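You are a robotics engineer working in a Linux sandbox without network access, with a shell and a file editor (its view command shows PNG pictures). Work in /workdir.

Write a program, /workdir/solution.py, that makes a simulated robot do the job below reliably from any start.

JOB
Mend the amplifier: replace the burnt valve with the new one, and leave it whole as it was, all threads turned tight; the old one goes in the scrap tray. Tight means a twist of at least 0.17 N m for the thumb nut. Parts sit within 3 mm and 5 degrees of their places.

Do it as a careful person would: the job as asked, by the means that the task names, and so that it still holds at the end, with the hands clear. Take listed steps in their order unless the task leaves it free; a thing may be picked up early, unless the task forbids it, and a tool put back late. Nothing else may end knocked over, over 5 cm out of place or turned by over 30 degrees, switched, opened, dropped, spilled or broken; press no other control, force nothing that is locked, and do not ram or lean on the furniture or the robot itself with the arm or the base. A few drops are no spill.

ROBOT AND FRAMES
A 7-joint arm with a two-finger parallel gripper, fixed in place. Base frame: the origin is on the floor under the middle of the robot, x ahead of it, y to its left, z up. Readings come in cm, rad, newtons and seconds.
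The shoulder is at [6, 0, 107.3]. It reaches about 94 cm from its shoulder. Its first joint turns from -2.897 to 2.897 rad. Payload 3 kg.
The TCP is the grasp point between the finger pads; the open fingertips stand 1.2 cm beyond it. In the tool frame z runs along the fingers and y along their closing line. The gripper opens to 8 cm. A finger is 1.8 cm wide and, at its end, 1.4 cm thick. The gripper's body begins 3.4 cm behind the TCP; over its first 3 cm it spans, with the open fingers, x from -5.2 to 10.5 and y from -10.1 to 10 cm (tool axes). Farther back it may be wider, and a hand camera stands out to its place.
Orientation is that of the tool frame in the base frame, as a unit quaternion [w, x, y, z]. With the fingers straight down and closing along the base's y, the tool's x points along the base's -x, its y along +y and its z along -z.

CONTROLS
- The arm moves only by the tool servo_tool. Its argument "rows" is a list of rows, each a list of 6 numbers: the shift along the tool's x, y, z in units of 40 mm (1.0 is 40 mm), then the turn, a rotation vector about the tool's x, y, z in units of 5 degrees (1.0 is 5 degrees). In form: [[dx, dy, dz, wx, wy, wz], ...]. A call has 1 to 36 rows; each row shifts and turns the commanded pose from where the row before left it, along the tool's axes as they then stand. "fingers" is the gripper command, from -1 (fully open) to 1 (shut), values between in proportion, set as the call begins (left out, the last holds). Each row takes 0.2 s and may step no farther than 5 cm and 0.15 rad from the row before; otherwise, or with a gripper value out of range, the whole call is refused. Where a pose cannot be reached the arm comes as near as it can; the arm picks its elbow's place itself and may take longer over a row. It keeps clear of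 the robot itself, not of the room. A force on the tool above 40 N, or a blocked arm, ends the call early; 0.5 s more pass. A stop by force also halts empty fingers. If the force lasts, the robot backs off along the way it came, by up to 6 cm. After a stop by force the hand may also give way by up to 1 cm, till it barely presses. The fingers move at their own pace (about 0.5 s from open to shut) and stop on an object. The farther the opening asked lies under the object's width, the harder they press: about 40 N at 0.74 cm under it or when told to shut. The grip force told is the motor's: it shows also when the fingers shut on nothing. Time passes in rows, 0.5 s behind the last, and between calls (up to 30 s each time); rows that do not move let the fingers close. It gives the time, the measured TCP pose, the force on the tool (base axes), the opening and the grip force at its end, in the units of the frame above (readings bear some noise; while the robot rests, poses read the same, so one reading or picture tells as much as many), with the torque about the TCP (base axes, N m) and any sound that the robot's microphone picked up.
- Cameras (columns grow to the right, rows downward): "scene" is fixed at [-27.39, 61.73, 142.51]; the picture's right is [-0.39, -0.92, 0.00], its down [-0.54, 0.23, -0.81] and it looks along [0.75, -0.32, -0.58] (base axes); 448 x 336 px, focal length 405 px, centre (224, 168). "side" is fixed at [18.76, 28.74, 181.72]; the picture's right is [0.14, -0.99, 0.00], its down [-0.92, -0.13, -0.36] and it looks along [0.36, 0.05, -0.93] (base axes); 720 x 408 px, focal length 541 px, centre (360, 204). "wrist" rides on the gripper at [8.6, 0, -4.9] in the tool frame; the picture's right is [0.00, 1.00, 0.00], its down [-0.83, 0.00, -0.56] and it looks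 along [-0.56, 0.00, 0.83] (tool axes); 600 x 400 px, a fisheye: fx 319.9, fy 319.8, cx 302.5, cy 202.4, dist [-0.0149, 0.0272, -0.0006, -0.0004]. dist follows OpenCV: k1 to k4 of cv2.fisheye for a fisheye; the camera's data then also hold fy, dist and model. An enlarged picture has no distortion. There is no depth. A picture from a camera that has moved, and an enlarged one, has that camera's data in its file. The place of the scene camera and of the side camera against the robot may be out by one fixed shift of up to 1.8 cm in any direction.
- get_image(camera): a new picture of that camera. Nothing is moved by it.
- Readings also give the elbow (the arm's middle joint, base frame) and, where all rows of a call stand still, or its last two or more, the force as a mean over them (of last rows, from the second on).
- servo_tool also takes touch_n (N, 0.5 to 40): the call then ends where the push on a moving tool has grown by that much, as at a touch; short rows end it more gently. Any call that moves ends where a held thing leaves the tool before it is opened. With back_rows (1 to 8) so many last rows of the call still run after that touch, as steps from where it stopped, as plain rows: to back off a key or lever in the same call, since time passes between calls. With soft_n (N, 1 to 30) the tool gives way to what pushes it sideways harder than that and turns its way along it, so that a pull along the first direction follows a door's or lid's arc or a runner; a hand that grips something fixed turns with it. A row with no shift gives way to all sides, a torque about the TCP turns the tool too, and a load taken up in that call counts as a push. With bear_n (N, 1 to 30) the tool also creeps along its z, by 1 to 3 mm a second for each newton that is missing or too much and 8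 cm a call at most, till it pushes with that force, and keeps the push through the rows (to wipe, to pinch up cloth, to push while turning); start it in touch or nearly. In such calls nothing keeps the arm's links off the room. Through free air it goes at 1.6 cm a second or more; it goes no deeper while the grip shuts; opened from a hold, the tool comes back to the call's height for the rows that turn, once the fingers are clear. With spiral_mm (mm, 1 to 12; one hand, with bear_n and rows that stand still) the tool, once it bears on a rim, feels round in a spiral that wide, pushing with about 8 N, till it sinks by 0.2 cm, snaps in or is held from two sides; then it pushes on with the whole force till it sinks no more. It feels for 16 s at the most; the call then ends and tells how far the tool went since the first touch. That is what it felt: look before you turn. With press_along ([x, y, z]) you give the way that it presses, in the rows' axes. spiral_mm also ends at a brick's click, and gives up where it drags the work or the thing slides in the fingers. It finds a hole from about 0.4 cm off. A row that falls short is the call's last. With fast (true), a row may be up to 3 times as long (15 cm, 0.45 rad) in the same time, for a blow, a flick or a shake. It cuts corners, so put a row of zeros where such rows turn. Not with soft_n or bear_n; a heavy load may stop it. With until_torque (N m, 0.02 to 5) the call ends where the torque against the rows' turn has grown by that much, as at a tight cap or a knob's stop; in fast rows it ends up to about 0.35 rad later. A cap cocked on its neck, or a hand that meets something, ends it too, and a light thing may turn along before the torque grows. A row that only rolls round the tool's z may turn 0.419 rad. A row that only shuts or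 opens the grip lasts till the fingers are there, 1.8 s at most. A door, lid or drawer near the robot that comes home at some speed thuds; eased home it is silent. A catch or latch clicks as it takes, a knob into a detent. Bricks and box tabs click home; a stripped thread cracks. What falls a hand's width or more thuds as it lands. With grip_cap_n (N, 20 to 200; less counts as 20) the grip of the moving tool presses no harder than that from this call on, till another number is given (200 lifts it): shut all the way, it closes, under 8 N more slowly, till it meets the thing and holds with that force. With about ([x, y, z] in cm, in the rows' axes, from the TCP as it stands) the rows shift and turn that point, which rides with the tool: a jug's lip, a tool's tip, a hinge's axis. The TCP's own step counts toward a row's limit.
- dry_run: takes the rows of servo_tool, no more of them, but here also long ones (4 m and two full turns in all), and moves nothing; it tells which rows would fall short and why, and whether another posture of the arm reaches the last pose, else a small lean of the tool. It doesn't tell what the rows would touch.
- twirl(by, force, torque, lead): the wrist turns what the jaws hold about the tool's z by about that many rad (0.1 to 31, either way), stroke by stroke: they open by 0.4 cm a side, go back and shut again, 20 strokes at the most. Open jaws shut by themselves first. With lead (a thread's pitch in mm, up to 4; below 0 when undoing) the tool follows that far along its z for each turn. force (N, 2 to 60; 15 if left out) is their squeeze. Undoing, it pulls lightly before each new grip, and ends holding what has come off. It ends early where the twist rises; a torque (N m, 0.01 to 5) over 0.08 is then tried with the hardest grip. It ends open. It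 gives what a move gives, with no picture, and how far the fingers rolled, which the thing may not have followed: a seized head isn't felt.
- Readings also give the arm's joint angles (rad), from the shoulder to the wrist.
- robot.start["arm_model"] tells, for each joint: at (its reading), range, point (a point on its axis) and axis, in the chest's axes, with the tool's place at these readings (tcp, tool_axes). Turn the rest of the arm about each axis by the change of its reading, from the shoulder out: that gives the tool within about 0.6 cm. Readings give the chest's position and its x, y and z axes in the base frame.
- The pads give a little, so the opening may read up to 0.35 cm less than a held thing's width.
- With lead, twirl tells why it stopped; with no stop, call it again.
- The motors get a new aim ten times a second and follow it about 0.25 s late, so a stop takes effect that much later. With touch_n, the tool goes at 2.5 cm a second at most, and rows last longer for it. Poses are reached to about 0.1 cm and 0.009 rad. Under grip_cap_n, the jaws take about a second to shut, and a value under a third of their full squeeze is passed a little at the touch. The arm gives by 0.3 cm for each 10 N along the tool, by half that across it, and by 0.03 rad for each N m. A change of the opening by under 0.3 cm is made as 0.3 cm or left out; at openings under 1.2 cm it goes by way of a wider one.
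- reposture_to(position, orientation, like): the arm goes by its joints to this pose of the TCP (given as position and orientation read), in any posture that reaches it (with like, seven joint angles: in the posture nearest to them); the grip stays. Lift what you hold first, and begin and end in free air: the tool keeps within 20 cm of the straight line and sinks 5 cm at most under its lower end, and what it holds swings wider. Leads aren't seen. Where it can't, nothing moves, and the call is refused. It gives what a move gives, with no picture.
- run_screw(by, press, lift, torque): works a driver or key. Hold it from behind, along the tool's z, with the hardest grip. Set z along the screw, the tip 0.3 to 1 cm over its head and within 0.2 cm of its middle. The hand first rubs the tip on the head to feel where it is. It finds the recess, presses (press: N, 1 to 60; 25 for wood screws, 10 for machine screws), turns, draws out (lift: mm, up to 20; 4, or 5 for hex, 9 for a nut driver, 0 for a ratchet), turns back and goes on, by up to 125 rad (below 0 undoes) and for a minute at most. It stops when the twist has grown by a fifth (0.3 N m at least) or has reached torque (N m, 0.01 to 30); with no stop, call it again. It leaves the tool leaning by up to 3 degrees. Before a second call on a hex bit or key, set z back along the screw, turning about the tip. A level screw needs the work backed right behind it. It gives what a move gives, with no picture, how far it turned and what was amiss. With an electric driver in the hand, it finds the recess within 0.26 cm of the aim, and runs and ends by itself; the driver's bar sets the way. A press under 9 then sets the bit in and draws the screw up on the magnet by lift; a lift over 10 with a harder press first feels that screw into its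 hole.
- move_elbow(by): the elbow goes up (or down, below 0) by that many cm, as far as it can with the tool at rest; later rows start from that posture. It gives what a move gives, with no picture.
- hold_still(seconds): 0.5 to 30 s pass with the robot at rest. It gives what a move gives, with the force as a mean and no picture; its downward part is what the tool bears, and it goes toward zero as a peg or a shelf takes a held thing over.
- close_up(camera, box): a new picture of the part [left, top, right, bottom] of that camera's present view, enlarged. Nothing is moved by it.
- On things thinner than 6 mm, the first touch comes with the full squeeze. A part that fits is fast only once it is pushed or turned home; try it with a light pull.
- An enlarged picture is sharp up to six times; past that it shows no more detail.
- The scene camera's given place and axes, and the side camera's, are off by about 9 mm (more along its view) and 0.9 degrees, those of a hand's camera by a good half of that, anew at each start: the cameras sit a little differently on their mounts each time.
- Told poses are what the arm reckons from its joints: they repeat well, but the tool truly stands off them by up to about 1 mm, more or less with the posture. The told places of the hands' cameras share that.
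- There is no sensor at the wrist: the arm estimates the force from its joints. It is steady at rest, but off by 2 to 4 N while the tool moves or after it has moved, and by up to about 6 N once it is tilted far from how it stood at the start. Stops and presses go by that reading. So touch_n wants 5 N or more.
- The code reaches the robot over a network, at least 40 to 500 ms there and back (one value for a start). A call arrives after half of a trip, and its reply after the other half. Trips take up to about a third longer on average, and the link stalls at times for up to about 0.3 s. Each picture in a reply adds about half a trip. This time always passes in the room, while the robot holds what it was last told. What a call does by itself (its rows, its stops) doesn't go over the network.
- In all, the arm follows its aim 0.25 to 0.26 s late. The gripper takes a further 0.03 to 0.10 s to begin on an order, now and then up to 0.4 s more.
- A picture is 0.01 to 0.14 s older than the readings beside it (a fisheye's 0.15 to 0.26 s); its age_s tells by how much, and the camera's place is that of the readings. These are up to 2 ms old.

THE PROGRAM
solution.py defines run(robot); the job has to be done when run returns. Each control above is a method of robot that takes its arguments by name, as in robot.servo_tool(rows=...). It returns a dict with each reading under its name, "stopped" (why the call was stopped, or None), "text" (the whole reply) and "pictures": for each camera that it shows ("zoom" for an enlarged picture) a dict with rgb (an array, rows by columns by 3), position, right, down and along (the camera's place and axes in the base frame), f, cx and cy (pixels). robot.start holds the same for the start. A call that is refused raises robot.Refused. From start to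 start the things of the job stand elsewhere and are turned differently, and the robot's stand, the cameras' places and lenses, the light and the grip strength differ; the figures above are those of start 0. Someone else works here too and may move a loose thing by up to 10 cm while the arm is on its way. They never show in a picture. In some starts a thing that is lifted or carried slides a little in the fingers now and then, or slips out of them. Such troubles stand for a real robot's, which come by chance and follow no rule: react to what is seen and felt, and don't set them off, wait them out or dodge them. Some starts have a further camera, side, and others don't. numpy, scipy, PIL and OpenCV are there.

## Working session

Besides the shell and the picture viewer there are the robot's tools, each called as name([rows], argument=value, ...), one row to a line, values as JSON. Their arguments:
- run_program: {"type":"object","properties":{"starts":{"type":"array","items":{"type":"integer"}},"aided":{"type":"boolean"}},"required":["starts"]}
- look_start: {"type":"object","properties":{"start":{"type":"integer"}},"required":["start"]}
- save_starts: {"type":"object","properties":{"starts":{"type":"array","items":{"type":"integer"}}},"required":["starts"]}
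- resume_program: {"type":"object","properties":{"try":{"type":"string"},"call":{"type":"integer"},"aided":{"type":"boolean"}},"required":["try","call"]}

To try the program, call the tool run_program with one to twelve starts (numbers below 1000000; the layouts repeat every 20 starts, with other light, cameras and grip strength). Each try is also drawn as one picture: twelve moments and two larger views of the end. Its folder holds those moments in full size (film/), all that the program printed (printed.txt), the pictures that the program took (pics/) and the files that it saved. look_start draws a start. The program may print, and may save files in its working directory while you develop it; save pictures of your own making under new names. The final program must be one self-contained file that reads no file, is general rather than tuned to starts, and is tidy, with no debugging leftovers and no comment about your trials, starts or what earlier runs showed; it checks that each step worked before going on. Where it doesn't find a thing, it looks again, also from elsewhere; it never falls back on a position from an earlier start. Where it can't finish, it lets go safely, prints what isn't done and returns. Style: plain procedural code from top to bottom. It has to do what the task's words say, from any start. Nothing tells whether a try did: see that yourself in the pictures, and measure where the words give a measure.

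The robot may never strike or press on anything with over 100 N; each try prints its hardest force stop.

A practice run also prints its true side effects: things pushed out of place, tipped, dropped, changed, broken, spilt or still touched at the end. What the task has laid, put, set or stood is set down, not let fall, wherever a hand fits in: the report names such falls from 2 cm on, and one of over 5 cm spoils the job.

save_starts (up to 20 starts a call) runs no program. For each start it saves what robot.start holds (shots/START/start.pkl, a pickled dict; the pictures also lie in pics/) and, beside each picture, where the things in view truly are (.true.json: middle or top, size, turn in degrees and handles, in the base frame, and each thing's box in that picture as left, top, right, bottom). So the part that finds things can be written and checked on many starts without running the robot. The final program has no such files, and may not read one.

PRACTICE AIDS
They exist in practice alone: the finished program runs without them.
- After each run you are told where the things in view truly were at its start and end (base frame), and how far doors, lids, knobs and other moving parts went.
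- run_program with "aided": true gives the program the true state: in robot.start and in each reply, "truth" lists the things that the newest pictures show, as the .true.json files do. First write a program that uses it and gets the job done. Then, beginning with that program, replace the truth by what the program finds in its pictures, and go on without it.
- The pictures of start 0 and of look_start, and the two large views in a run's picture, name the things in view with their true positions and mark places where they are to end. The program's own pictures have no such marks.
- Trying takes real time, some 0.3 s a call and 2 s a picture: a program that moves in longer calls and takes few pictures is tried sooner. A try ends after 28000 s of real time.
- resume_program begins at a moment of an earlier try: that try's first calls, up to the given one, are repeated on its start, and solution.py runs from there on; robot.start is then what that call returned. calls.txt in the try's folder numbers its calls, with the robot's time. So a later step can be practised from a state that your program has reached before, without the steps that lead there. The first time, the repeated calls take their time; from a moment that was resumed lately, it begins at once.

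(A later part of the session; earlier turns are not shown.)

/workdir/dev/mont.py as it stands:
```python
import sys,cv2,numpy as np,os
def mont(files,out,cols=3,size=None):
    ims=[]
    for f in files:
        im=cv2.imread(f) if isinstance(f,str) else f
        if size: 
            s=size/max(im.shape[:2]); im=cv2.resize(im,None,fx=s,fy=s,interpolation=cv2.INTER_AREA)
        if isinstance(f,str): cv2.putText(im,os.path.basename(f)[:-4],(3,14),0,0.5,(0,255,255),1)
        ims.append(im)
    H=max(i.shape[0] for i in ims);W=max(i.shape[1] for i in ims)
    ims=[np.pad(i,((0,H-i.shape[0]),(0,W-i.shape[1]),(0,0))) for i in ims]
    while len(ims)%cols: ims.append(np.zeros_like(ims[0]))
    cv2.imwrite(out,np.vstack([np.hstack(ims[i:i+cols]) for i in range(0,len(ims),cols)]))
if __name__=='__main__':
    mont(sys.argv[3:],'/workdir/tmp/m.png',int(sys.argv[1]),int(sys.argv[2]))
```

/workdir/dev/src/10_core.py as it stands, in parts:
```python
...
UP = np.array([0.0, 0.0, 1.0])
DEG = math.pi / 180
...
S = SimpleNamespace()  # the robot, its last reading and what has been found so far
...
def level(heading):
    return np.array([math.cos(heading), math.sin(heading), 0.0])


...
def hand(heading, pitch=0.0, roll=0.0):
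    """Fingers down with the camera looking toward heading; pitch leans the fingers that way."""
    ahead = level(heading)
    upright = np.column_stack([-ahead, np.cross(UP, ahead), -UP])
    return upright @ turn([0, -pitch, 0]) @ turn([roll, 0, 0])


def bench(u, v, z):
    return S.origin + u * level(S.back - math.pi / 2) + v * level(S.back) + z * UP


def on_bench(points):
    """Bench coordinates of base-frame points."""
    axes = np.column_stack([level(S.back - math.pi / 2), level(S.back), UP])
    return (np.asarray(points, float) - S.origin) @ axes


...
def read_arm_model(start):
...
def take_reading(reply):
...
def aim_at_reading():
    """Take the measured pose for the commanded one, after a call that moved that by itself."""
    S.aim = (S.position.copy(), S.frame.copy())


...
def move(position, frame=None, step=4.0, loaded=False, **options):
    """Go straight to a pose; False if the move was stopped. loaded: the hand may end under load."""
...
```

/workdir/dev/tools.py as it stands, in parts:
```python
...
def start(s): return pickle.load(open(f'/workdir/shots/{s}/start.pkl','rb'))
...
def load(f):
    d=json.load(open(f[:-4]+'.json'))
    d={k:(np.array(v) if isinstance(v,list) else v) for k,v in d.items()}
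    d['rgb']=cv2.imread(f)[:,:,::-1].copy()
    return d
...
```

```bash
cd /workdir; d=$(ls -d runs/* | tail -1); ls $d; cat $d/printed.txt | cut -c1-200;  python3 dev/mont.py 4 450 $(ls $d/pics/*wrist.png | tail -10)
```

```text
calls.txt
film
film.png
p004.pkl
p006.pkl
p008.pkl
p010.pkl
p012.pkl
p014.pkl
p016.pkl
p018.pkl
p020.pkl
p022.pkl
pics
printed.txt
solution.py
   #1 1s servo_ {'rows': 1} -> [0.62, -17.35, 112.03] F[-0.1, 0.2, 0.5] Mz-0.01 w7.99 g0 q[-1.16, -0.58, -0.02, 2.51, -0.01, 1.22, -1.18]  
   #2 3s servo_ {'rows': 6} -> [-0.06, -7.98, 110.04] F[0.3, -0.6, -0.4] Mz-0.05 w7.99 g0 q[-1.25, -0.3, 0.14, 2.31, 0.04, 1.13, -0.34]  
   #3 4s move_e {'by': 30} -> [-0.06, -8.0, 110.03] F[0.4, -0.5, -0.4] Mz-0.04 w7.99 g0 q[-1.25, -0.3, 0.14, 2.31, 0.04, 1.13, -0.34]  
   #4 get_image {'camera': 'wrist'}
   #5 6s servo_ {'rows': 4} -> [-0.05, -1.0, 98.97] F[0.3, 2.1, 1.2] Mz-0.06 w7.99 g0 q[-1.21, 0.03, 0.16, 2.26, -0.01, 0.85, -0.26]  
   #6 get_image {'camera': 'wrist'}
[-1.05  0.03 -0.    2.26 -0.    0.85 -0.26] [0.02971375 0.00184753 0.00918822]
   #7 10s servo_ {'rows': 12} -> [-3.32, 0.04, 101.02] F[0.2, -1.3, 0.5] Mz-0.13 w7.99 g0 q[-1.12, 0.01, 0.13, 2.23, 0.0, 0.91, 1.37]  
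   #8 get_image {'camera': 'wrist'}
[-0.99  0.01  0.    2.23  0.    0.9   1.37] [ 1.54219747e-05  9.93437597e-03 -6.64312676e-03]
   #9 12s servo_ {'rows': 7} -> [-5.99, 0.04, 98.04] F[0.2, 0.6, 1.1] Mz-0.21 w7.99 g0 q[-1.07, -0.02, 0.17, 2.41, -0.5, 0.59, 1.33]  
   #10 get_image {'camera': 'wrist'}
[-0.88 -0.02 -0.02  2.41 -0.51  0.59  1.34] [ 0.01097053 -0.01294181  0.00999916]
   #11 18s servo_ {'rows': 22} -> [3.42, -0.01, 101.0] F[2.0, 1.0, 0.5] Mz-0.12 w7.99 g0 q[-1.1, 0.05, -0.0, 2.17, -0.0, 0.92, -1.89]  
   #12 get_image {'camera': 'wrist'}
[-1.11  0.05 -0.    2.17 -0.    0.91 -1.89] [-0.05852154 -0.0241549  -0.01501962]
   #13 21s servo_ {'rows': 9} -> [0.04, 0.04, 100.08] F[0.5, -0.8, 1.1] Mz-0.11 w7.99 g0 q[-1.07, 0.04, 0.02, 2.21, -0.0, 0.89, -3.06]  
   #14 get_image {'camera': 'wrist'}
[-1.05  0.04 -0.    2.21 -0.    0.89 -3.05] [-0.08799219 -0.00991388 -0.03572024]
   #15 24s servo_ {'rows': 12} -> [-2.97, 0.01, 100.99] F[0.9, 0.6, 0.2] Mz-0.27 w7.99 g0 q[-0.94, 0.01, 0.06, 2.25, -0.55, 0.92, -1.31]  
   #16 get_image {'camera': 'wrist'}
[-0.88  0.01 -0.    2.25 -0.55  0.92 -1.31] [-0.02581743 -0.00884155  0.03623856]
   #17 29s servo_ {'rows': 16} -> [16.06, -10.05, 104.01] F[1.7, -0.8, 0.2] Mz-0.11 w7.99 g0 q[-1.14, 0.1, -0.21, 2.0, -0.16, 1.35, -0.51]  
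   #18 get_image {'camera': 'wrist'}
   #19 33s servo_ {'rows': 11} -> [-23.95, -9.95, 103.97] F[-0.5, -0.6, 0.7] Mz-0.21 w7.99 g0 q[-0.84, -0.12, 0.26, 2.25, 0.1, 1.36, 0.16]  
   #20 get_image {'camera': 'wrist'}
   #21 35s servo_ {'rows': 3} -> [-17.46, -8.96, 98.52] F[1.1, 0.8, -0.5] Mz-0.01 w7.99 g0 q[-0.89, -0.1, 0.18, 2.38, 0.04, 1.12, 0.05]  
   #22 get_image {'camera': 'wrist'}
```

```bash
cd /workdir && cat dev/src/10_core.py && cat dev/debug.py
```

```text
"""Replace the burnt valve of the amplifier and put the amplifier together again.

Lengths are in cm and angles in rad. "Bench" coordinates (u, v, z) have their origin on the floor
under the middle of the retainer bar, with u along the bar and v toward the amplifier's back.
"""
import math
from types import SimpleNamespace

import cv2
import numpy as np
from scipy import ndimage
from scipy.optimize import least_squares
from scipy.spatial.transform import Rotation

UP = np.array([0.0, 0.0, 1.0])
DEG = math.pi / 180
STILL = [0.0] * 6

S = SimpleNamespace()  # the robot, its last reading and what has been found so far


class Trouble(Exception):
    """A step cannot be finished."""


class Dropped(Exception):
    """The held thing has left the fingers."""


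# ---------------------------------------------------------------- geometry

def unit(v):
    v = np.asarray(v, float)
    return v / np.linalg.norm(v)


def wrap(angle):
    return (angle + math.pi) % (2 * math.pi) - math.pi


def level(heading):
    return np.array([math.cos(heading), math.sin(heading), 0.0])


def heading_of(v):
    return math.atan2(v[1], v[0])


def turn(vector):
    return Rotation.from_rotvec(vector).as_matrix()


def turn_between(a, b):
    """The rotation vector, in the axes of frame a, that takes it to frame b."""
    return Rotation.from_matrix(a.T @ b).as_rotvec()


def hand(heading, pitch=0.0, roll=0.0):
    """Fingers down with the camera looking toward heading; pitch leans the fingers that way."""
    ahead = level(heading)
    upright = np.column_stack([-ahead, np.cross(UP, ahead), -UP])
    return upright @ turn([0, -pitch, 0]) @ turn([roll, 0, 0])


def bench(u, v, z):
    return S.origin + u * level(S.back - math.pi / 2) + v * level(S.back) + z * UP


def on_bench(points):
    """Bench coordinates of base-frame points."""
    axes = np.column_stack([level(S.back - math.pi / 2), level(S.back), UP])
    return (np.asarray(points, float) - S.origin) @ axes


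# ---------------------------------------------------------------- the arm's kinematics

def read_arm_model(start):
    model = start["arm_model"]
    chest = np.array(start["chest position"], float)
    S.joint_zero = np.array(model["at"])
    S.joint_low, S.joint_high = np.array(model["range"]).T
    S.joint_points = np.array(model["point"]) + chest
    S.joint_axes = np.array([unit(a) for a in model["axis"]])
    S.tool_zero = (np.array(model["tcp"]) + chest, np.array(model["tool_axes"]).T)
    S.shoulder = S.joint_points[0]


def forward(q):
    """Tool position and frame at joint angles q, with each joint's point and axis."""
    turns = turn(S.joint_axes * (q - S.joint_zero)[:, None])
    frame, shift = np.eye(3), np.zeros(3)
    points, axes = np.zeros((7, 3)), np.zeros((7, 3))
    for i in range(7):
        points[i] = frame @ S.joint_points[i] + shift
        axes[i] = frame @ S.joint_axes[i]
        frame = frame @ turns[i]
        shift = points[i] - frame @ S.joint_points[i]
    return frame @ S.tool_zero[0] + shift, frame @ S.tool_zero[1], points, axes


def inverse(position, frame, q, steps=25):
    """Joint angles near q that reach the pose, with the elbow kept high; None if there are none."""
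    q = np.array(q, float)
    for step in range(steps):
        p, R, points, axes = forward(q)
        error = np.concatenate([(position - p) / 30, R @ turn_between(R, frame)])
        if step > 1 and np.linalg.norm(error) < 0.004:
            return q
        jacobian = np.vstack([np.cross(axes, p - points).T / 30, axes.T])
        inverted = jacobian.T @ np.linalg.inv(jacobian @ jacobian.T + 1e-3 * np.eye(6))
        wish = np.zeros(7)
        wish[2] = -0.5 * q[2] if step < steps - 8 else 0.0
        change = inverted @ error + wish - inverted @ (jacobian @ wish)
        change *= min(1.0, 0.4 / max(np.abs(change).max(), 1e-9))
        q = np.clip(q + change, S.joint_low, S.joint_high)
    return None


def split(position, frame):
    """A frame as lean from upright and heading, the heading unwrapped over the last joint's range."""
    axis = np.cross(-UP, frame[:, 2])
    lean = axis / max(np.linalg.norm(axis), 1e-9) * math.acos(np.clip(-frame[2, 2], -1, 1))
    heading = heading_of(-(turn(-lean) @ frame)[:, 0])
    middle = heading_of(position - S.shoulder) - (S.joint_low[6] + S.joint_high[6]) / 2
    return lean, middle + wrap(heading - middle)


def path(start, goal, step=4.0):
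    """Poses along a straight line that turn the hand the way its last joint allows."""
    (p0, R0), (p1, R1) = start, goal
    (lean0, heading0), (lean1, heading1) = split(p0, R0), split(p1, R1)
    if abs(wrap(heading1 - heading0)) < 0.3:
        heading1 = heading0 + wrap(heading1 - heading0)
    angle = np.linalg.norm(lean1 - lean0) + abs(heading1 - heading0)
    count = max(1, math.ceil(np.linalg.norm(p1 - p0) / step), math.ceil(angle / 0.14))
    return [(p0 + (p1 - p0) * s,
             turn(lean0 + (lean1 - lean0) * s) @ hand(heading0 + (heading1 - heading0) * s))
            for s in np.arange(1, count + 1) / count]


def posture(position, frame):
    """Joint angles for a pose that is leaned into from an upright hand; None if out of reach."""
    lean, heading = split(position, frame)
    bearing = heading_of(position - S.shoulder)
    q = np.array([bearing, 0.5, 0.0, 1.9, 0.0, 0.8, np.clip(bearing - heading, S.joint_low[6], S.joint_high[6])])
    count = 1 + int(np.linalg.norm(lean) / 0.3)
    for s in np.arange(1, count + 1) / count:
        reached = inverse(position, turn(lean * s) @ hand(heading), q)
        q = q if reached is None else reached
    return reached


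# ---------------------------------------------------------------- moving

def take_reading(reply):
    w, x, y, z = reply["orientation"]
    S.reading = reply
    S.position = np.array(reply["position"], float)
    S.frame = Rotation.from_quat([x, y, z, w]).as_matrix()
    S.force = np.array(reply.get("mean force") or reply["ft_force"], float)
    S.width = reply["gripper_width"]
    S.stopped = reply["stopped"] or ""
    S.heard += str(reply.get("heard") or "")
    return reply


def aim_at_reading():
    """Take the measured pose for the commanded one, after a call that moved that by itself."""
    S.aim = (S.position.copy(), S.frame.copy())


def servo(rows, **options):
    take_reading(S.robot.servo_tool(rows=[[float(x) for x in row] for row in rows], **options))
    if S.holding and S.width < 0.6:
        S.holding = None
        aim_at_reading()
        raise Dropped()


def move(position, frame=None, step=4.0, loaded=False, **options):
    """Go straight to a pose; False if the move was stopped. loaded: the hand may end under load."""
    goal = (np.asarray(position, float), S.aim[1] if frame is None else frame)
    rows, (p0, R0) = [], S.aim
    for p1, R1 in path(S.aim, goal, step):
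        rows.append([*(R0.T @ (p1 - p0) / 4.0), *(turn_between(R0, R1) / (5 * DEG))])
        p0, R0 = p1, R1
    for first in range(0, len(rows), 36):
        servo(rows[first:first + 36], **options)
        if S.stopped:
            aim_at_reading()
            return False
    S.aim = goal
    if not loaded:
        shift, twist = S.position - goal[0], turn_between(goal[1], S.frame)
        share = 1.0 if np.linalg.norm(shift) > 0.2 or np.linalg.norm(twist) > 0.02 else 0.25
        S.aim = (goal[0] + share * shift, goal[1] @ turn(share * twist))
    return True


def opening(width):
    return float(np.clip(1 - width / 4.0, -1, 1))


# ======== development only
class _Log:
    def __init__(self, robot):
        self._r = robot; self.Refused = robot.Refused; self.start = robot.start; self.n = 0; self.saved = 0
    def __getattr__(self, name):
        f = getattr(self._r, name)
        def call(**kw):
            r = f(**kw)
            self.n += 1
            if "truth" in r: S.truth = r["truth"]
            if "position" in r:
                p = np.array(r["position"])
                b = np.round(on_bench(p), 2).tolist() if hasattr(S, "origin") else p
                o = {k: (len(v) if k == "rows" else round(v, 2) if isinstance(v, float) else v) for k, v in kw.items() if k not in ("like", "position", "orientation")}
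                print("   #%d %.0fs %s %s -> %s F%s Mz%.2f w%.2f g%.0f q%s %s %s" % (self.n, r["t"], name[:6], o, b, r["ft_force"], r["moment"][2], r["gripper_width"], r["grip_force"], np.round(r["joint angles"], 2).tolist(), (r["stopped"] or "")[:110], r.get("heard") or ""))
            else:
                print("   #%d %s %s" % (self.n, name, {k: v for k, v in kw.items() if k != "rows"}))
                if r.get("pictures"):
                    import pickle
                    pic = dict(next(iter(r["pictures"].values())))
                    pic["rgb"] = cv2.imencode(".png", pic["rgb"])[1].tobytes()
                    st = {k: v for k, v in vars(S).items() if k not in ("robot", "reading")}
                    st["reading"] = {k: v for k, v in getattr(S, "reading", {}).items() if k != "pictures"}
                    pickle.dump((pic, st), open("p%03d.pkl" % self.n, "wb"))
            return r
        return call

_run = run
def run(robot):
    _run(_Log(robot))
```

```bash
cd /workdir && tail -n 80 solution.py | head -n 120; cat dev/tools.py; cat dev/mont.py; ls runs runs/017_start1
```

```text
        S.holding = None
        aim_at_reading()
        raise Dropped()


def move(position, frame=None, step=4.0, loaded=False, **options):
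    """Go straight to a pose; False if the move was stopped. loaded: the hand may end under load."""
    goal = (np.asarray(position, float), S.aim[1] if frame is None else frame)
    rows, (p0, R0) = [], S.aim
    for p1, R1 in path(S.aim, goal, step):
        rows.append([*(R0.T @ (p1 - p0) / 4.0), *(turn_between(R0, R1) / (5 * DEG))])
        p0, R0 = p1, R1
    for first in range(0, len(rows), 36):
        servo(rows[first:first + 36], **options)
        if S.stopped:
            aim_at_reading()
            return False
    S.aim = goal
    if not loaded:
        shift, twist = S.position - goal[0], turn_between(goal[1], S.frame)
        share = 1.0 if np.linalg.norm(shift) > 0.2 or np.linalg.norm(twist) > 0.02 else 0.25
        S.aim = (goal[0] + share * shift, goal[1] @ turn(share * twist))
    return True


def opening(width):
    return float(np.clip(1 - width / 4.0, -1, 1))

def run(robot):
    S.robot, S.holding, S.heard = robot, None, ""
    take_reading(robot.start); aim_at_reading(); read_arm_model(robot.start)
    b = [t for t in robot.start["truth"] if t["name"] == "retainer bar"][0]
    S.origin = np.array(b["centre"][:2] + [0.0]); S.back = b["yaw"] * DEG + math.pi / 2
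    A = S.back
    move(S.position * [1, 1, 0] + UP * 112)
    move(bench(0, -8, 110), hand(A))
    take_reading(robot.move_elbow(by=30)); aim_at_reading()
    robot.get_image(camera="wrist")
    for (u, v, z), a, pitch in (((0, -1, 99), 0, 0), ((-3.4, 0, 101), -90, 0), ((-6, 0, 98), -60, 20), ((3.4, 0, 101), 90, 0), ((0, 0, 100), 160, 0), ((-3, 0, 101), 90, -25)):
        move(bench(u, v, z), hand(A + a * DEG, pitch * DEG))
        robot.get_image(camera="wrist")
        print(posture(S.position, S.frame).round(2), forward(np.array(S.reading["joint angles"]))[0] - S.position)
    for u in (16, -24):
        move(bench(u, -10, 104), hand(A, -20 * DEG))
        robot.get_image(camera="wrist")
    c = np.array([t for t in S.truth if t["name"] == "valve" and t["tilt"] > 45][0]["centre"])
    move(c + UP * 23 + level(A) * 3, hand(A, -15 * DEG))
    robot.get_image(camera="wrist")


# ======== development only
class _Log:
    def __init__(self, robot):
        self._r = robot; self.Refused = robot.Refused; self.start = robot.start; self.n = 0; self.saved = 0
    def __getattr__(self, name):
        f = getattr(self._r, name)
        def call(**kw):
            r = f(**kw)
            self.n += 1
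            if "truth" in r: S.truth = r["truth"]
            if "position" in r:
                p = np.array(r["position"])
                b = np.round(on_bench(p), 2).tolist() if hasattr(S, "origin") else p
                o = {k: (len(v) if k == "rows" else round(v, 2) if isinstance(v, float) else v) for k, v in kw.items() if k not in ("like", "position", "orientation")}
                print("   #%d %.0fs %s %s -> %s F%s Mz%.2f w%.2f g%.0f q%s %s %s" % (self.n, r["t"], name[:6], o, b, r["ft_force"], r["moment"][2], r["gripper_width"], r["grip_force"], np.round(r["joint angles"], 2).tolist(), (r["stopped"] or "")[:110], r.get("heard") or ""))
            else:
                print("   #%d %s %s" % (self.n, name, {k: v for k, v in kw.items() if k != "rows"}))
                if r.get("pictures"):
                    import pickle
                    pic = dict(next(iter(r["pictures"].values())))
                    pic["rgb"] = cv2.imencode(".png", pic["rgb"])[1].tobytes()
                    st = {k: v for k, v in vars(S).items() if k not in ("robot", "reading")}
                    st["reading"] = {k: v for k, v in getattr(S, "reading", {}).items() if k != "pictures"}
                    pickle.dump((pic, st), open("p%03d.pkl" % self.n, "wb"))
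            return r
        return call

_run = run
def run(robot):
    _run(_Log(robot))
import pickle,json,numpy as np,cv2,math,glob,os
def start(s): return pickle.load(open(f'/workdir/shots/{s}/start.pkl','rb'))
def things(s):
    T={}
    for c in ('side','scene','wrist'):
        f=f'/workdir/shots/{s}/pics/000_{c}.true.json'
        if os.path.exists(f):
            for t in json.load(open(f))['things']:
                T[(t['name'],tuple(t.get('centre',t.get('top'))))]=t
    return list(T.values())
def amp(s):
    b=[t for t in things(s) if t['name']=='retainer bar'][0]
    a=math.radians(b['yaw'])
    return np.array(b['centre'][:2]+[0]),np.array([math.cos(a),math.sin(a),0]),np.array([-math.sin(a),math.cos(a),0])
def load(f):
    d=json.load(open(f[:-4]+'.json'))
    d={k:(np.array(v) if isinstance(v,list) else v) for k,v in d.items()}
    d['rgb']=cv2.imread(f)[:,:,::-1].copy()
    return d
def proj(pic,P):
    d=np.asarray(P,float)-pic['position']
    x,y,z=d@pic['right'],d@pic['down'],d@pic['along']
    if 'dist' in pic:
        r=np.hypot(x,y);th=np.arctan2(r,z);k=pic['dist']
        td=th*(1+k[0]*th**2+k[1]*th**4+k[2]*th**6+k[3]*th**8)
        s=td/np.maximum(r,1e-9)
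        return np.stack([pic['cx']+pic['f']*x*s,pic['cy']+pic['fy']*y*s],-1)
    return np.stack([pic['cx']+pic['f']*x/z,pic['cy']+pic['f']*y/z],-1)
def ortho(pic,o,u,v,z,ur,vr,res):
    U,V=np.meshgrid(np.arange(ur[0],ur[1],res),np.arange(vr[1],vr[0],-res))
    P=o*[1,1,0]+U[...,None]*u+V[...,None]*v+[0,0,z]
    q=proj(pic,P).astype(np.float32)
    return cv2.remap(pic['rgb'],q[...,0],q[...,1],cv2.INTER_LINEAR)
import sys,cv2,numpy as np,os
def mont(files,out,cols=3,size=None):
    ims=[]
    for f in files:
        im=cv2.imread(f) if isinstance(f,str) else f
        if size: 
            s=size/max(im.shape[:2]); im=cv2.resize(im,None,fx=s,fy=s,interpolation=cv2.INTER_AREA)
        if isinstance(f,str): cv2.putText(im,os.path.basename(f)[:-4],(3,14),0,0.5,(0,255,255),1)
        ims.append(im)
    H=max(i.shape[0] for i in ims);W=max(i.shape[1] for i in ims)
    ims=[np.pad(i,((0,H-i.shape[0]),(0,W-i.shape[1]),(0,0))) for i in ims]
    while len(ims)%cols: ims.append(np.zeros_like(ims[0]))
    cv2.imwrite(out,np.vstack([np.hstack(ims[i:i+cols]) for i in range(0,len(ims),cols)]))
if __name__=='__main__':
    mont(sys.argv[3:],'/workdir/tmp/m.png',int(sys.argv[1]),int(sys.argv[2]))
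runs:
002_start1
003_start0
004_start0
005_start0
006_start0
007_start0
008_start0
009_start0
010_start0
011_start0
012_start0
013_start0
014_start0
015_start0
016_start0
017_start0
017_start1

runs/017_start1:
calls.txt
film
film.png
p004.pkl
p006.pkl
p008.pkl
p010.pkl
p012.pkl
p014.pkl
p016.pkl
p018.pkl
p020.pkl
p022.pkl
pics
printed.txt
solution.py
```

View /workdir/tmp/m.png

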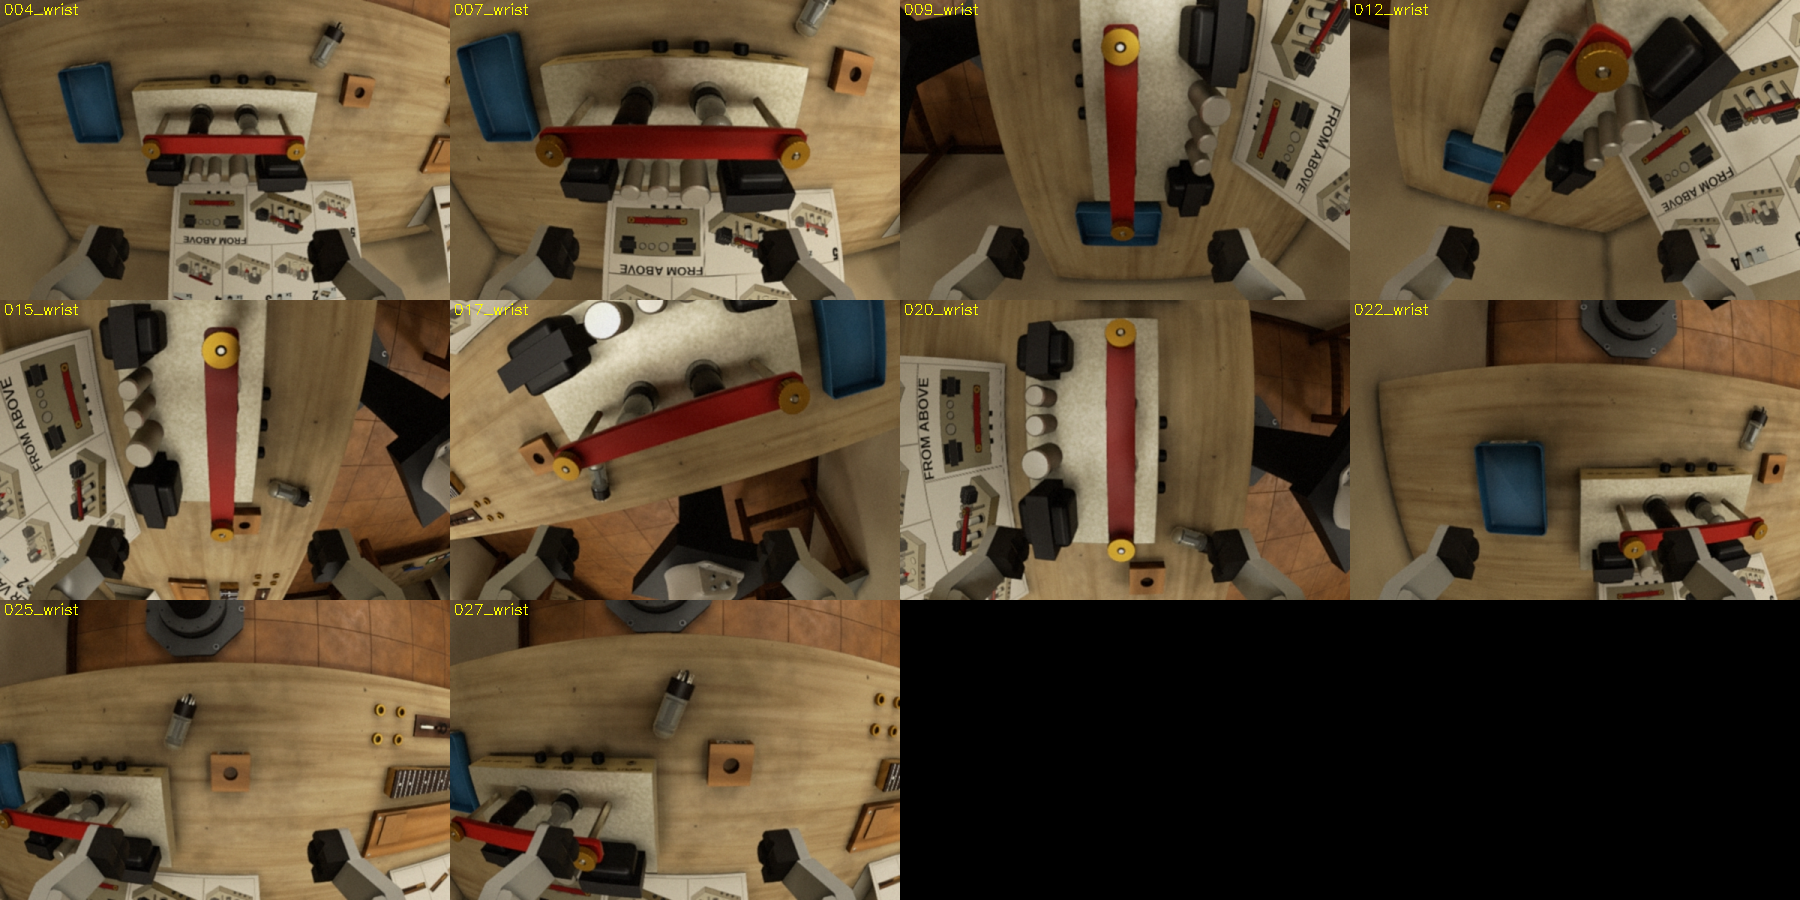

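```bash
cd /workdir && cat runs/017_start1/printed.txt | head -60; ls runs/017_start1/pics; python3 -c "
import pickle,numpy as np
p,st=pickle.load(open('runs/017_start1/p006.pkl','rb'))
print({k:v for k,v in p.items() if k!='rgb'})
for t in st['truth']: print(t)
"
```

```text
   #1 1s servo_ {'rows': 1} -> [0.62, -17.35, 112.03] F[-0.1, 0.2, 0.5] Mz-0.01 w7.99 g0 q[-1.16, -0.58, -0.02, 2.51, -0.01, 1.22, -1.18]  
   #2 3s servo_ {'rows': 6} -> [-0.06, -7.98, 110.04] F[0.3, -0.6, -0.4] Mz-0.05 w7.99 g0 q[-1.25, -0.3, 0.14, 2.31, 0.04, 1.13, -0.34]  
   #3 4s move_e {'by': 30} -> [-0.06, -8.0, 110.03] F[0.4, -0.5, -0.4] Mz-0.04 w7.99 g0 q[-1.25, -0.3, 0.14, 2.31, 0.04, 1.13, -0.34]  
   #4 get_image {'camera': 'wrist'}
   #5 6s servo_ {'rows': 4} -> [-0.05, -1.0, 98.97] F[0.3, 2.1, 1.2] Mz-0.06 w7.99 g0 q[-1.21, 0.03, 0.16, 2.26, -0.01, 0.85, -0.26]  
   #6 get_image {'camera': 'wrist'}
[-1.05  0.03 -0.    2.26 -0.    0.85 -0.26] [0.02971375 0.00184753 0.00918822]
   #7 10s servo_ {'rows': 12} -> [-3.32, 0.04, 101.02] F[0.2, -1.3, 0.5] Mz-0.13 w7.99 g0 q[-1.12, 0.01, 0.13, 2.23, 0.0, 0.91, 1.37]  
   #8 get_image {'camera': 'wrist'}
[-0.99  0.01  0.    2.23  0.    0.9   1.37] [ 1.54219747e-05  9.93437597e-03 -6.64312676e-03]
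   #9 12s servo_ {'rows': 7} -> [-5.99, 0.04, 98.04] F[0.2, 0.6, 1.1] Mz-0.21 w7.99 g0 q[-1.07, -0.02, 0.17, 2.41, -0.5, 0.59, 1.33]  
   #10 get_image {'camera': 'wrist'}
[-0.88 -0.02 -0.02  2.41 -0.51  0.59  1.34] [ 0.01097053 -0.01294181  0.00999916]
   #11 18s servo_ {'rows': 22} -> [3.42, -0.01, 101.0] F[2.0, 1.0, 0.5] Mz-0.12 w7.99 g0 q[-1.1, 0.05, -0.0, 2.17, -0.0, 0.92, -1.89]  
   #12 get_image {'camera': 'wrist'}
[-1.11  0.05 -0.    2.17 -0.    0.91 -1.89] [-0.05852154 -0.0241549  -0.01501962]
   #13 21s servo_ {'rows': 9} -> [0.04, 0.04, 100.08] F[0.5, -0.8, 1.1] Mz-0.11 w7.99 g0 q[-1.07, 0.04, 0.02, 2.21, -0.0, 0.89, -3.06]  
   #14 get_image {'camera': 'wrist'}
[-1.05  0.04 -0.    2.21 -0.    0.89 -3.05] [-0.08799219 -0.00991388 -0.03572024]
   #15 24s servo_ {'rows': 12} -> [-2.97, 0.01, 100.99] F[0.9, 0.6, 0.2] Mz-0.27 w7.99 g0 q[-0.94, 0.01, 0.06, 2.25, -0.55, 0.92, -1.31]  
   #16 get_image {'camera': 'wrist'}
[-0.88  0.01 -0.    2.25 -0.55  0.92 -1.31] [-0.02581743 -0.00884155  0.03623856]
   #17 29s servo_ {'rows': 16} -> [16.06, -10.05, 104.01] F[1.7, -0.8, 0.2] Mz-0.11 w7.99 g0 q[-1.14, 0.1, -0.21, 2.0, -0.16, 1.35, -0.51]  
   #18 get_image {'camera': 'wrist'}
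   #19 33s servo_ {'rows': 11} -> [-23.95, -9.95, 103.97] F[-0.5, -0.6, 0.7] Mz-0.21 w7.99 g0 q[-0.84, -0.12, 0.26, 2.25, 0.1, 1.36, 0.16]  
   #20 get_image {'camera': 'wrist'}
   #21 35s servo_ {'rows': 3} -> [-17.46, -8.96, 98.52] F[1.1, 0.8, -0.5] Mz-0.01 w7.99 g0 q[-0.89, -0.1, 0.18, 2.38, 0.04, 1.12, 0.05]  
   #22 get_image {'camera': 'wrist'}
000_scene.json
000_scene.png
000_side.json
000_side.png
000_wrist.json
000_wrist.png
004_wrist.json
004_wrist.png
007_wrist.json
007_wrist.png
009_wrist.json
009_wrist.png
012_wrist.json
012_wrist.png
015_wrist.json
015_wrist.png
017_wrist.json
017_wrist.png
020_wrist.json
020_wrist.png
022_wrist.json
022_wrist.png
025_wrist.json
025_wrist.png
027_wrist.json
027_wrist.png
{'position': array([ 25.93, -39.39, 103.82]), 'right': array([ 0.7065,  0.7077, -0.0027]), 'down': array([ 0.5857, -0.5824,  0.5637]), 'along': array([ 0.3974, -0.3997, -0.826 ]), 'f': 319.9, 'cx': 302.5, 'cy': 202.4, 'fy': 319.8, 'dist': array([-0.0149,  0.0272, -0.0006, -0.0004]), 'model': 'fisheye', 'age_s': 0.168}
{'name': 'retainer bar', 'centre': [32.7, -46.2, 88.4], 'size': [21.2, 2.4, 1.0], 'yaw': -135.0, 'tilt': 0, 'foot_top_z': [87.9, 88.9]}
{'name': 'valve', 'centre': [35.3, -43.6, 83.2], 'size': [3.2, 3.2, 9.1], 'yaw': -135.0, 'tilt': 0, 'foot_top_z': [78.6, 87.7]}
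{'name': 'valve', 'centre': [36.6, -25.4, 75.5], 'size': [3.2, 3.2, 9.1], 'yaw': -147.0, 'tilt': 92, 'foot_top_z': [73.5, 77.6]}
{'name': 'thumb nut', 'centre': [39.2, -39.7, 89.5], 'size': [2.5, 2.5, 1.3], 'yaw': -135.0, 'tilt': 0, 'foot_top_z': [88.9, 90.2]}
{'name': 'thumb nut', 'centre': [26.2, -52.7, 89.5], 'size': [2.5, 2.5, 1.3], 'yaw': -135.0, 'tilt': 0, 'foot_top_z': [88.9, 90.2]}
{'name': 'burnt valve', 'centre': [30.2, -48.7, 83.2], 'size': [3.2, 3.2, 9.1], 'yaw': -135.0, 'tilt': 0, 'foot_top_z': [78.6, 87.7]}
{'name': 'scrap tray', 'top': [13.6, -63.9, 74.4], 'size': [10.4, 15.4], 'yaw': -135.0}
{'name': 'valve amplifier', 'centre': [35.1, -48.5, 82.1], 'size': [30.0, 18.4, 16.3], 'yaw': -135.0, 'tilt': 0, 'foot_top_z': [74.0, 90.3]}
{'name': 'amplifier leaflet', 'centre': [59.6, -59.1, 87.3], 'size': [42.0, 19.3, 26.5], 'yaw': -135.0, 'tilt': 0, 'foot_top_z': [74.0, 100.5]}
{'name': 'valve holder', 'centre': [47.6, -25.7, 75.1], 'size': [6.0, 6.0, 2.2], 'yaw': -135.0, 'tilt': 0, 'foot_top_z': [74.0, 76.2]}
{'name': 'scrap tray', 'centre': [13.6, -63.9, 75.5], 'size': [11.0, 16.0, 3.0], 'yaw': -135.0, 'tilt': 0, 'foot_top_z': [74.0, 77.0]}
```

```bash
cd /workdir && cat > dev/debug.py <<'EOF'


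# ======== development only
_logfile = open("log.txt", "w")
def dbg(*a):
    print(*a, file=_logfile, flush=True)

class _Log:
    def __init__(self, robot):
        self._r = robot; self.Refused = robot.Refused; self.start = robot.start; self.n = 0; self.saved = 0
    def __getattr__(self, name):
        f = getattr(self._r, name)
        def call(**kw):
            import sys
            fr, who = sys._getframe(1), []
            while fr and len(who) < 12:
                if fr.f_code.co_name not in ("servo", "move", "call", "_run", "run", "<module>", "<lambda>"): who.append(fr.f_code.co_name)
                if fr.f_code.co_name == "run": break
                fr = fr.f_back
            who = "<".join(who[:3])
            try:
                r = f(**kw)
            except Exception as e:
                self.n += 1
                dbg("   #%d %s REFUSED %s [%s]" % (self.n, name, e, who)); raise
            self.n += 1
            if "truth" in r: S.truth = r["truth"]
            if "position" in r:
                p = np.array(r["position"])
                b = np.round(on_bench(p), 2).tolist() if hasattr(S, "origin") else p
                o = {k: (len(v) if k == "rows" else round(v, 2) if isinstance(v, float) else v) for k, v in kw.items() if k not in ("like", "position", "orientation")}
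                dbg("   #%d %.0fs %s %s -> %s F%s Mz%.2f w%.2f g%.0f q%s %s %s [%s]" % (self.n, r["t"], name[:6], o, b, r["ft_force"], r["moment"][2], r["gripper_width"], r["grip_force"], np.round(r["joint angles"], 2).tolist(), (r["stopped"] or "")[:110], r.get("heard") or "", who))
            else:
                dbg("   #%d %s %s [%s]" % (self.n, name, {k: v for k, v in kw.items() if k != "rows"}, who))
                if r.get("pictures"):
                    import pickle
                    pic = dict(next(iter(r["pictures"].values())))
                    pic["rgb"] = cv2.imencode(".png", pic["rgb"])[1].tobytes()
                    st = {k: v for k, v in vars(S).items() if k not in ("robot", "reading", "views", "maps")}
                    st["reading"] = {k: v for k, v in getattr(S, "reading", {}).items() if k != "pictures"}
                    st["who"] = who
                    pickle.dump((pic, st), open("p%03d.pkl" % self.n, "wb"))
            return r
        return call

_run = run
def run(robot):
    _run(_Log(robot))
EOF
cat dev/src/10_core.py > solution.py
cat >> solution.py <<'EOF'

def run(robot):
    S.robot, S.holding, S.heard = robot, None, ""
    take_reading(robot.start); aim_at_reading(); read_arm_model(robot.start)
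    b = [t for t in robot.start["truth"] if t["name"] == "retainer bar"][0]
    S.origin = np.array(b["centre"][:2] + [0.0]); S.back = b["yaw"] * DEG + math.pi / 2
    A = S.back
    move(S.position * [1, 1, 0] + UP * 112)
    move(bench(0, -8, 110), hand(A))
    take_reading(robot.move_elbow(by=30)); aim_at_reading()
    robot.get_image(camera="wrist")
    for (u, v, z), a, pitch in (((0, -1, 99), 0, 0), ((-3.4, 0, 101), -90, 0), ((-6, 0, 98), -60, 20), ((3.4, 0, 101), 90, 0), ((0, 0, 100), 160, 0), ((-3, 0, 101), 90, -25)):
        move(bench(u, v, z), hand(A + a * DEG, pitch * DEG))
        robot.get_image(camera="wrist")
    for u in (16, -24):
        move(bench(u, -10, 104), hand(A, -20 * DEG))
        robot.get_image(camera="wrist")
    c = np.array([t for t in S.truth if t["name"] == "valve" and t["tilt"] > 45][0]["centre"])
    move(c + UP * 23 + level(A) * 3, hand(A, -15 * DEG))
    robot.get_image(camera="wrist")
EOF
cat dev/debug.py >> solution.py; df -h /workdir | tail -1
```

```text
/dev/vda        252G  1.6G   80G   2% /
```

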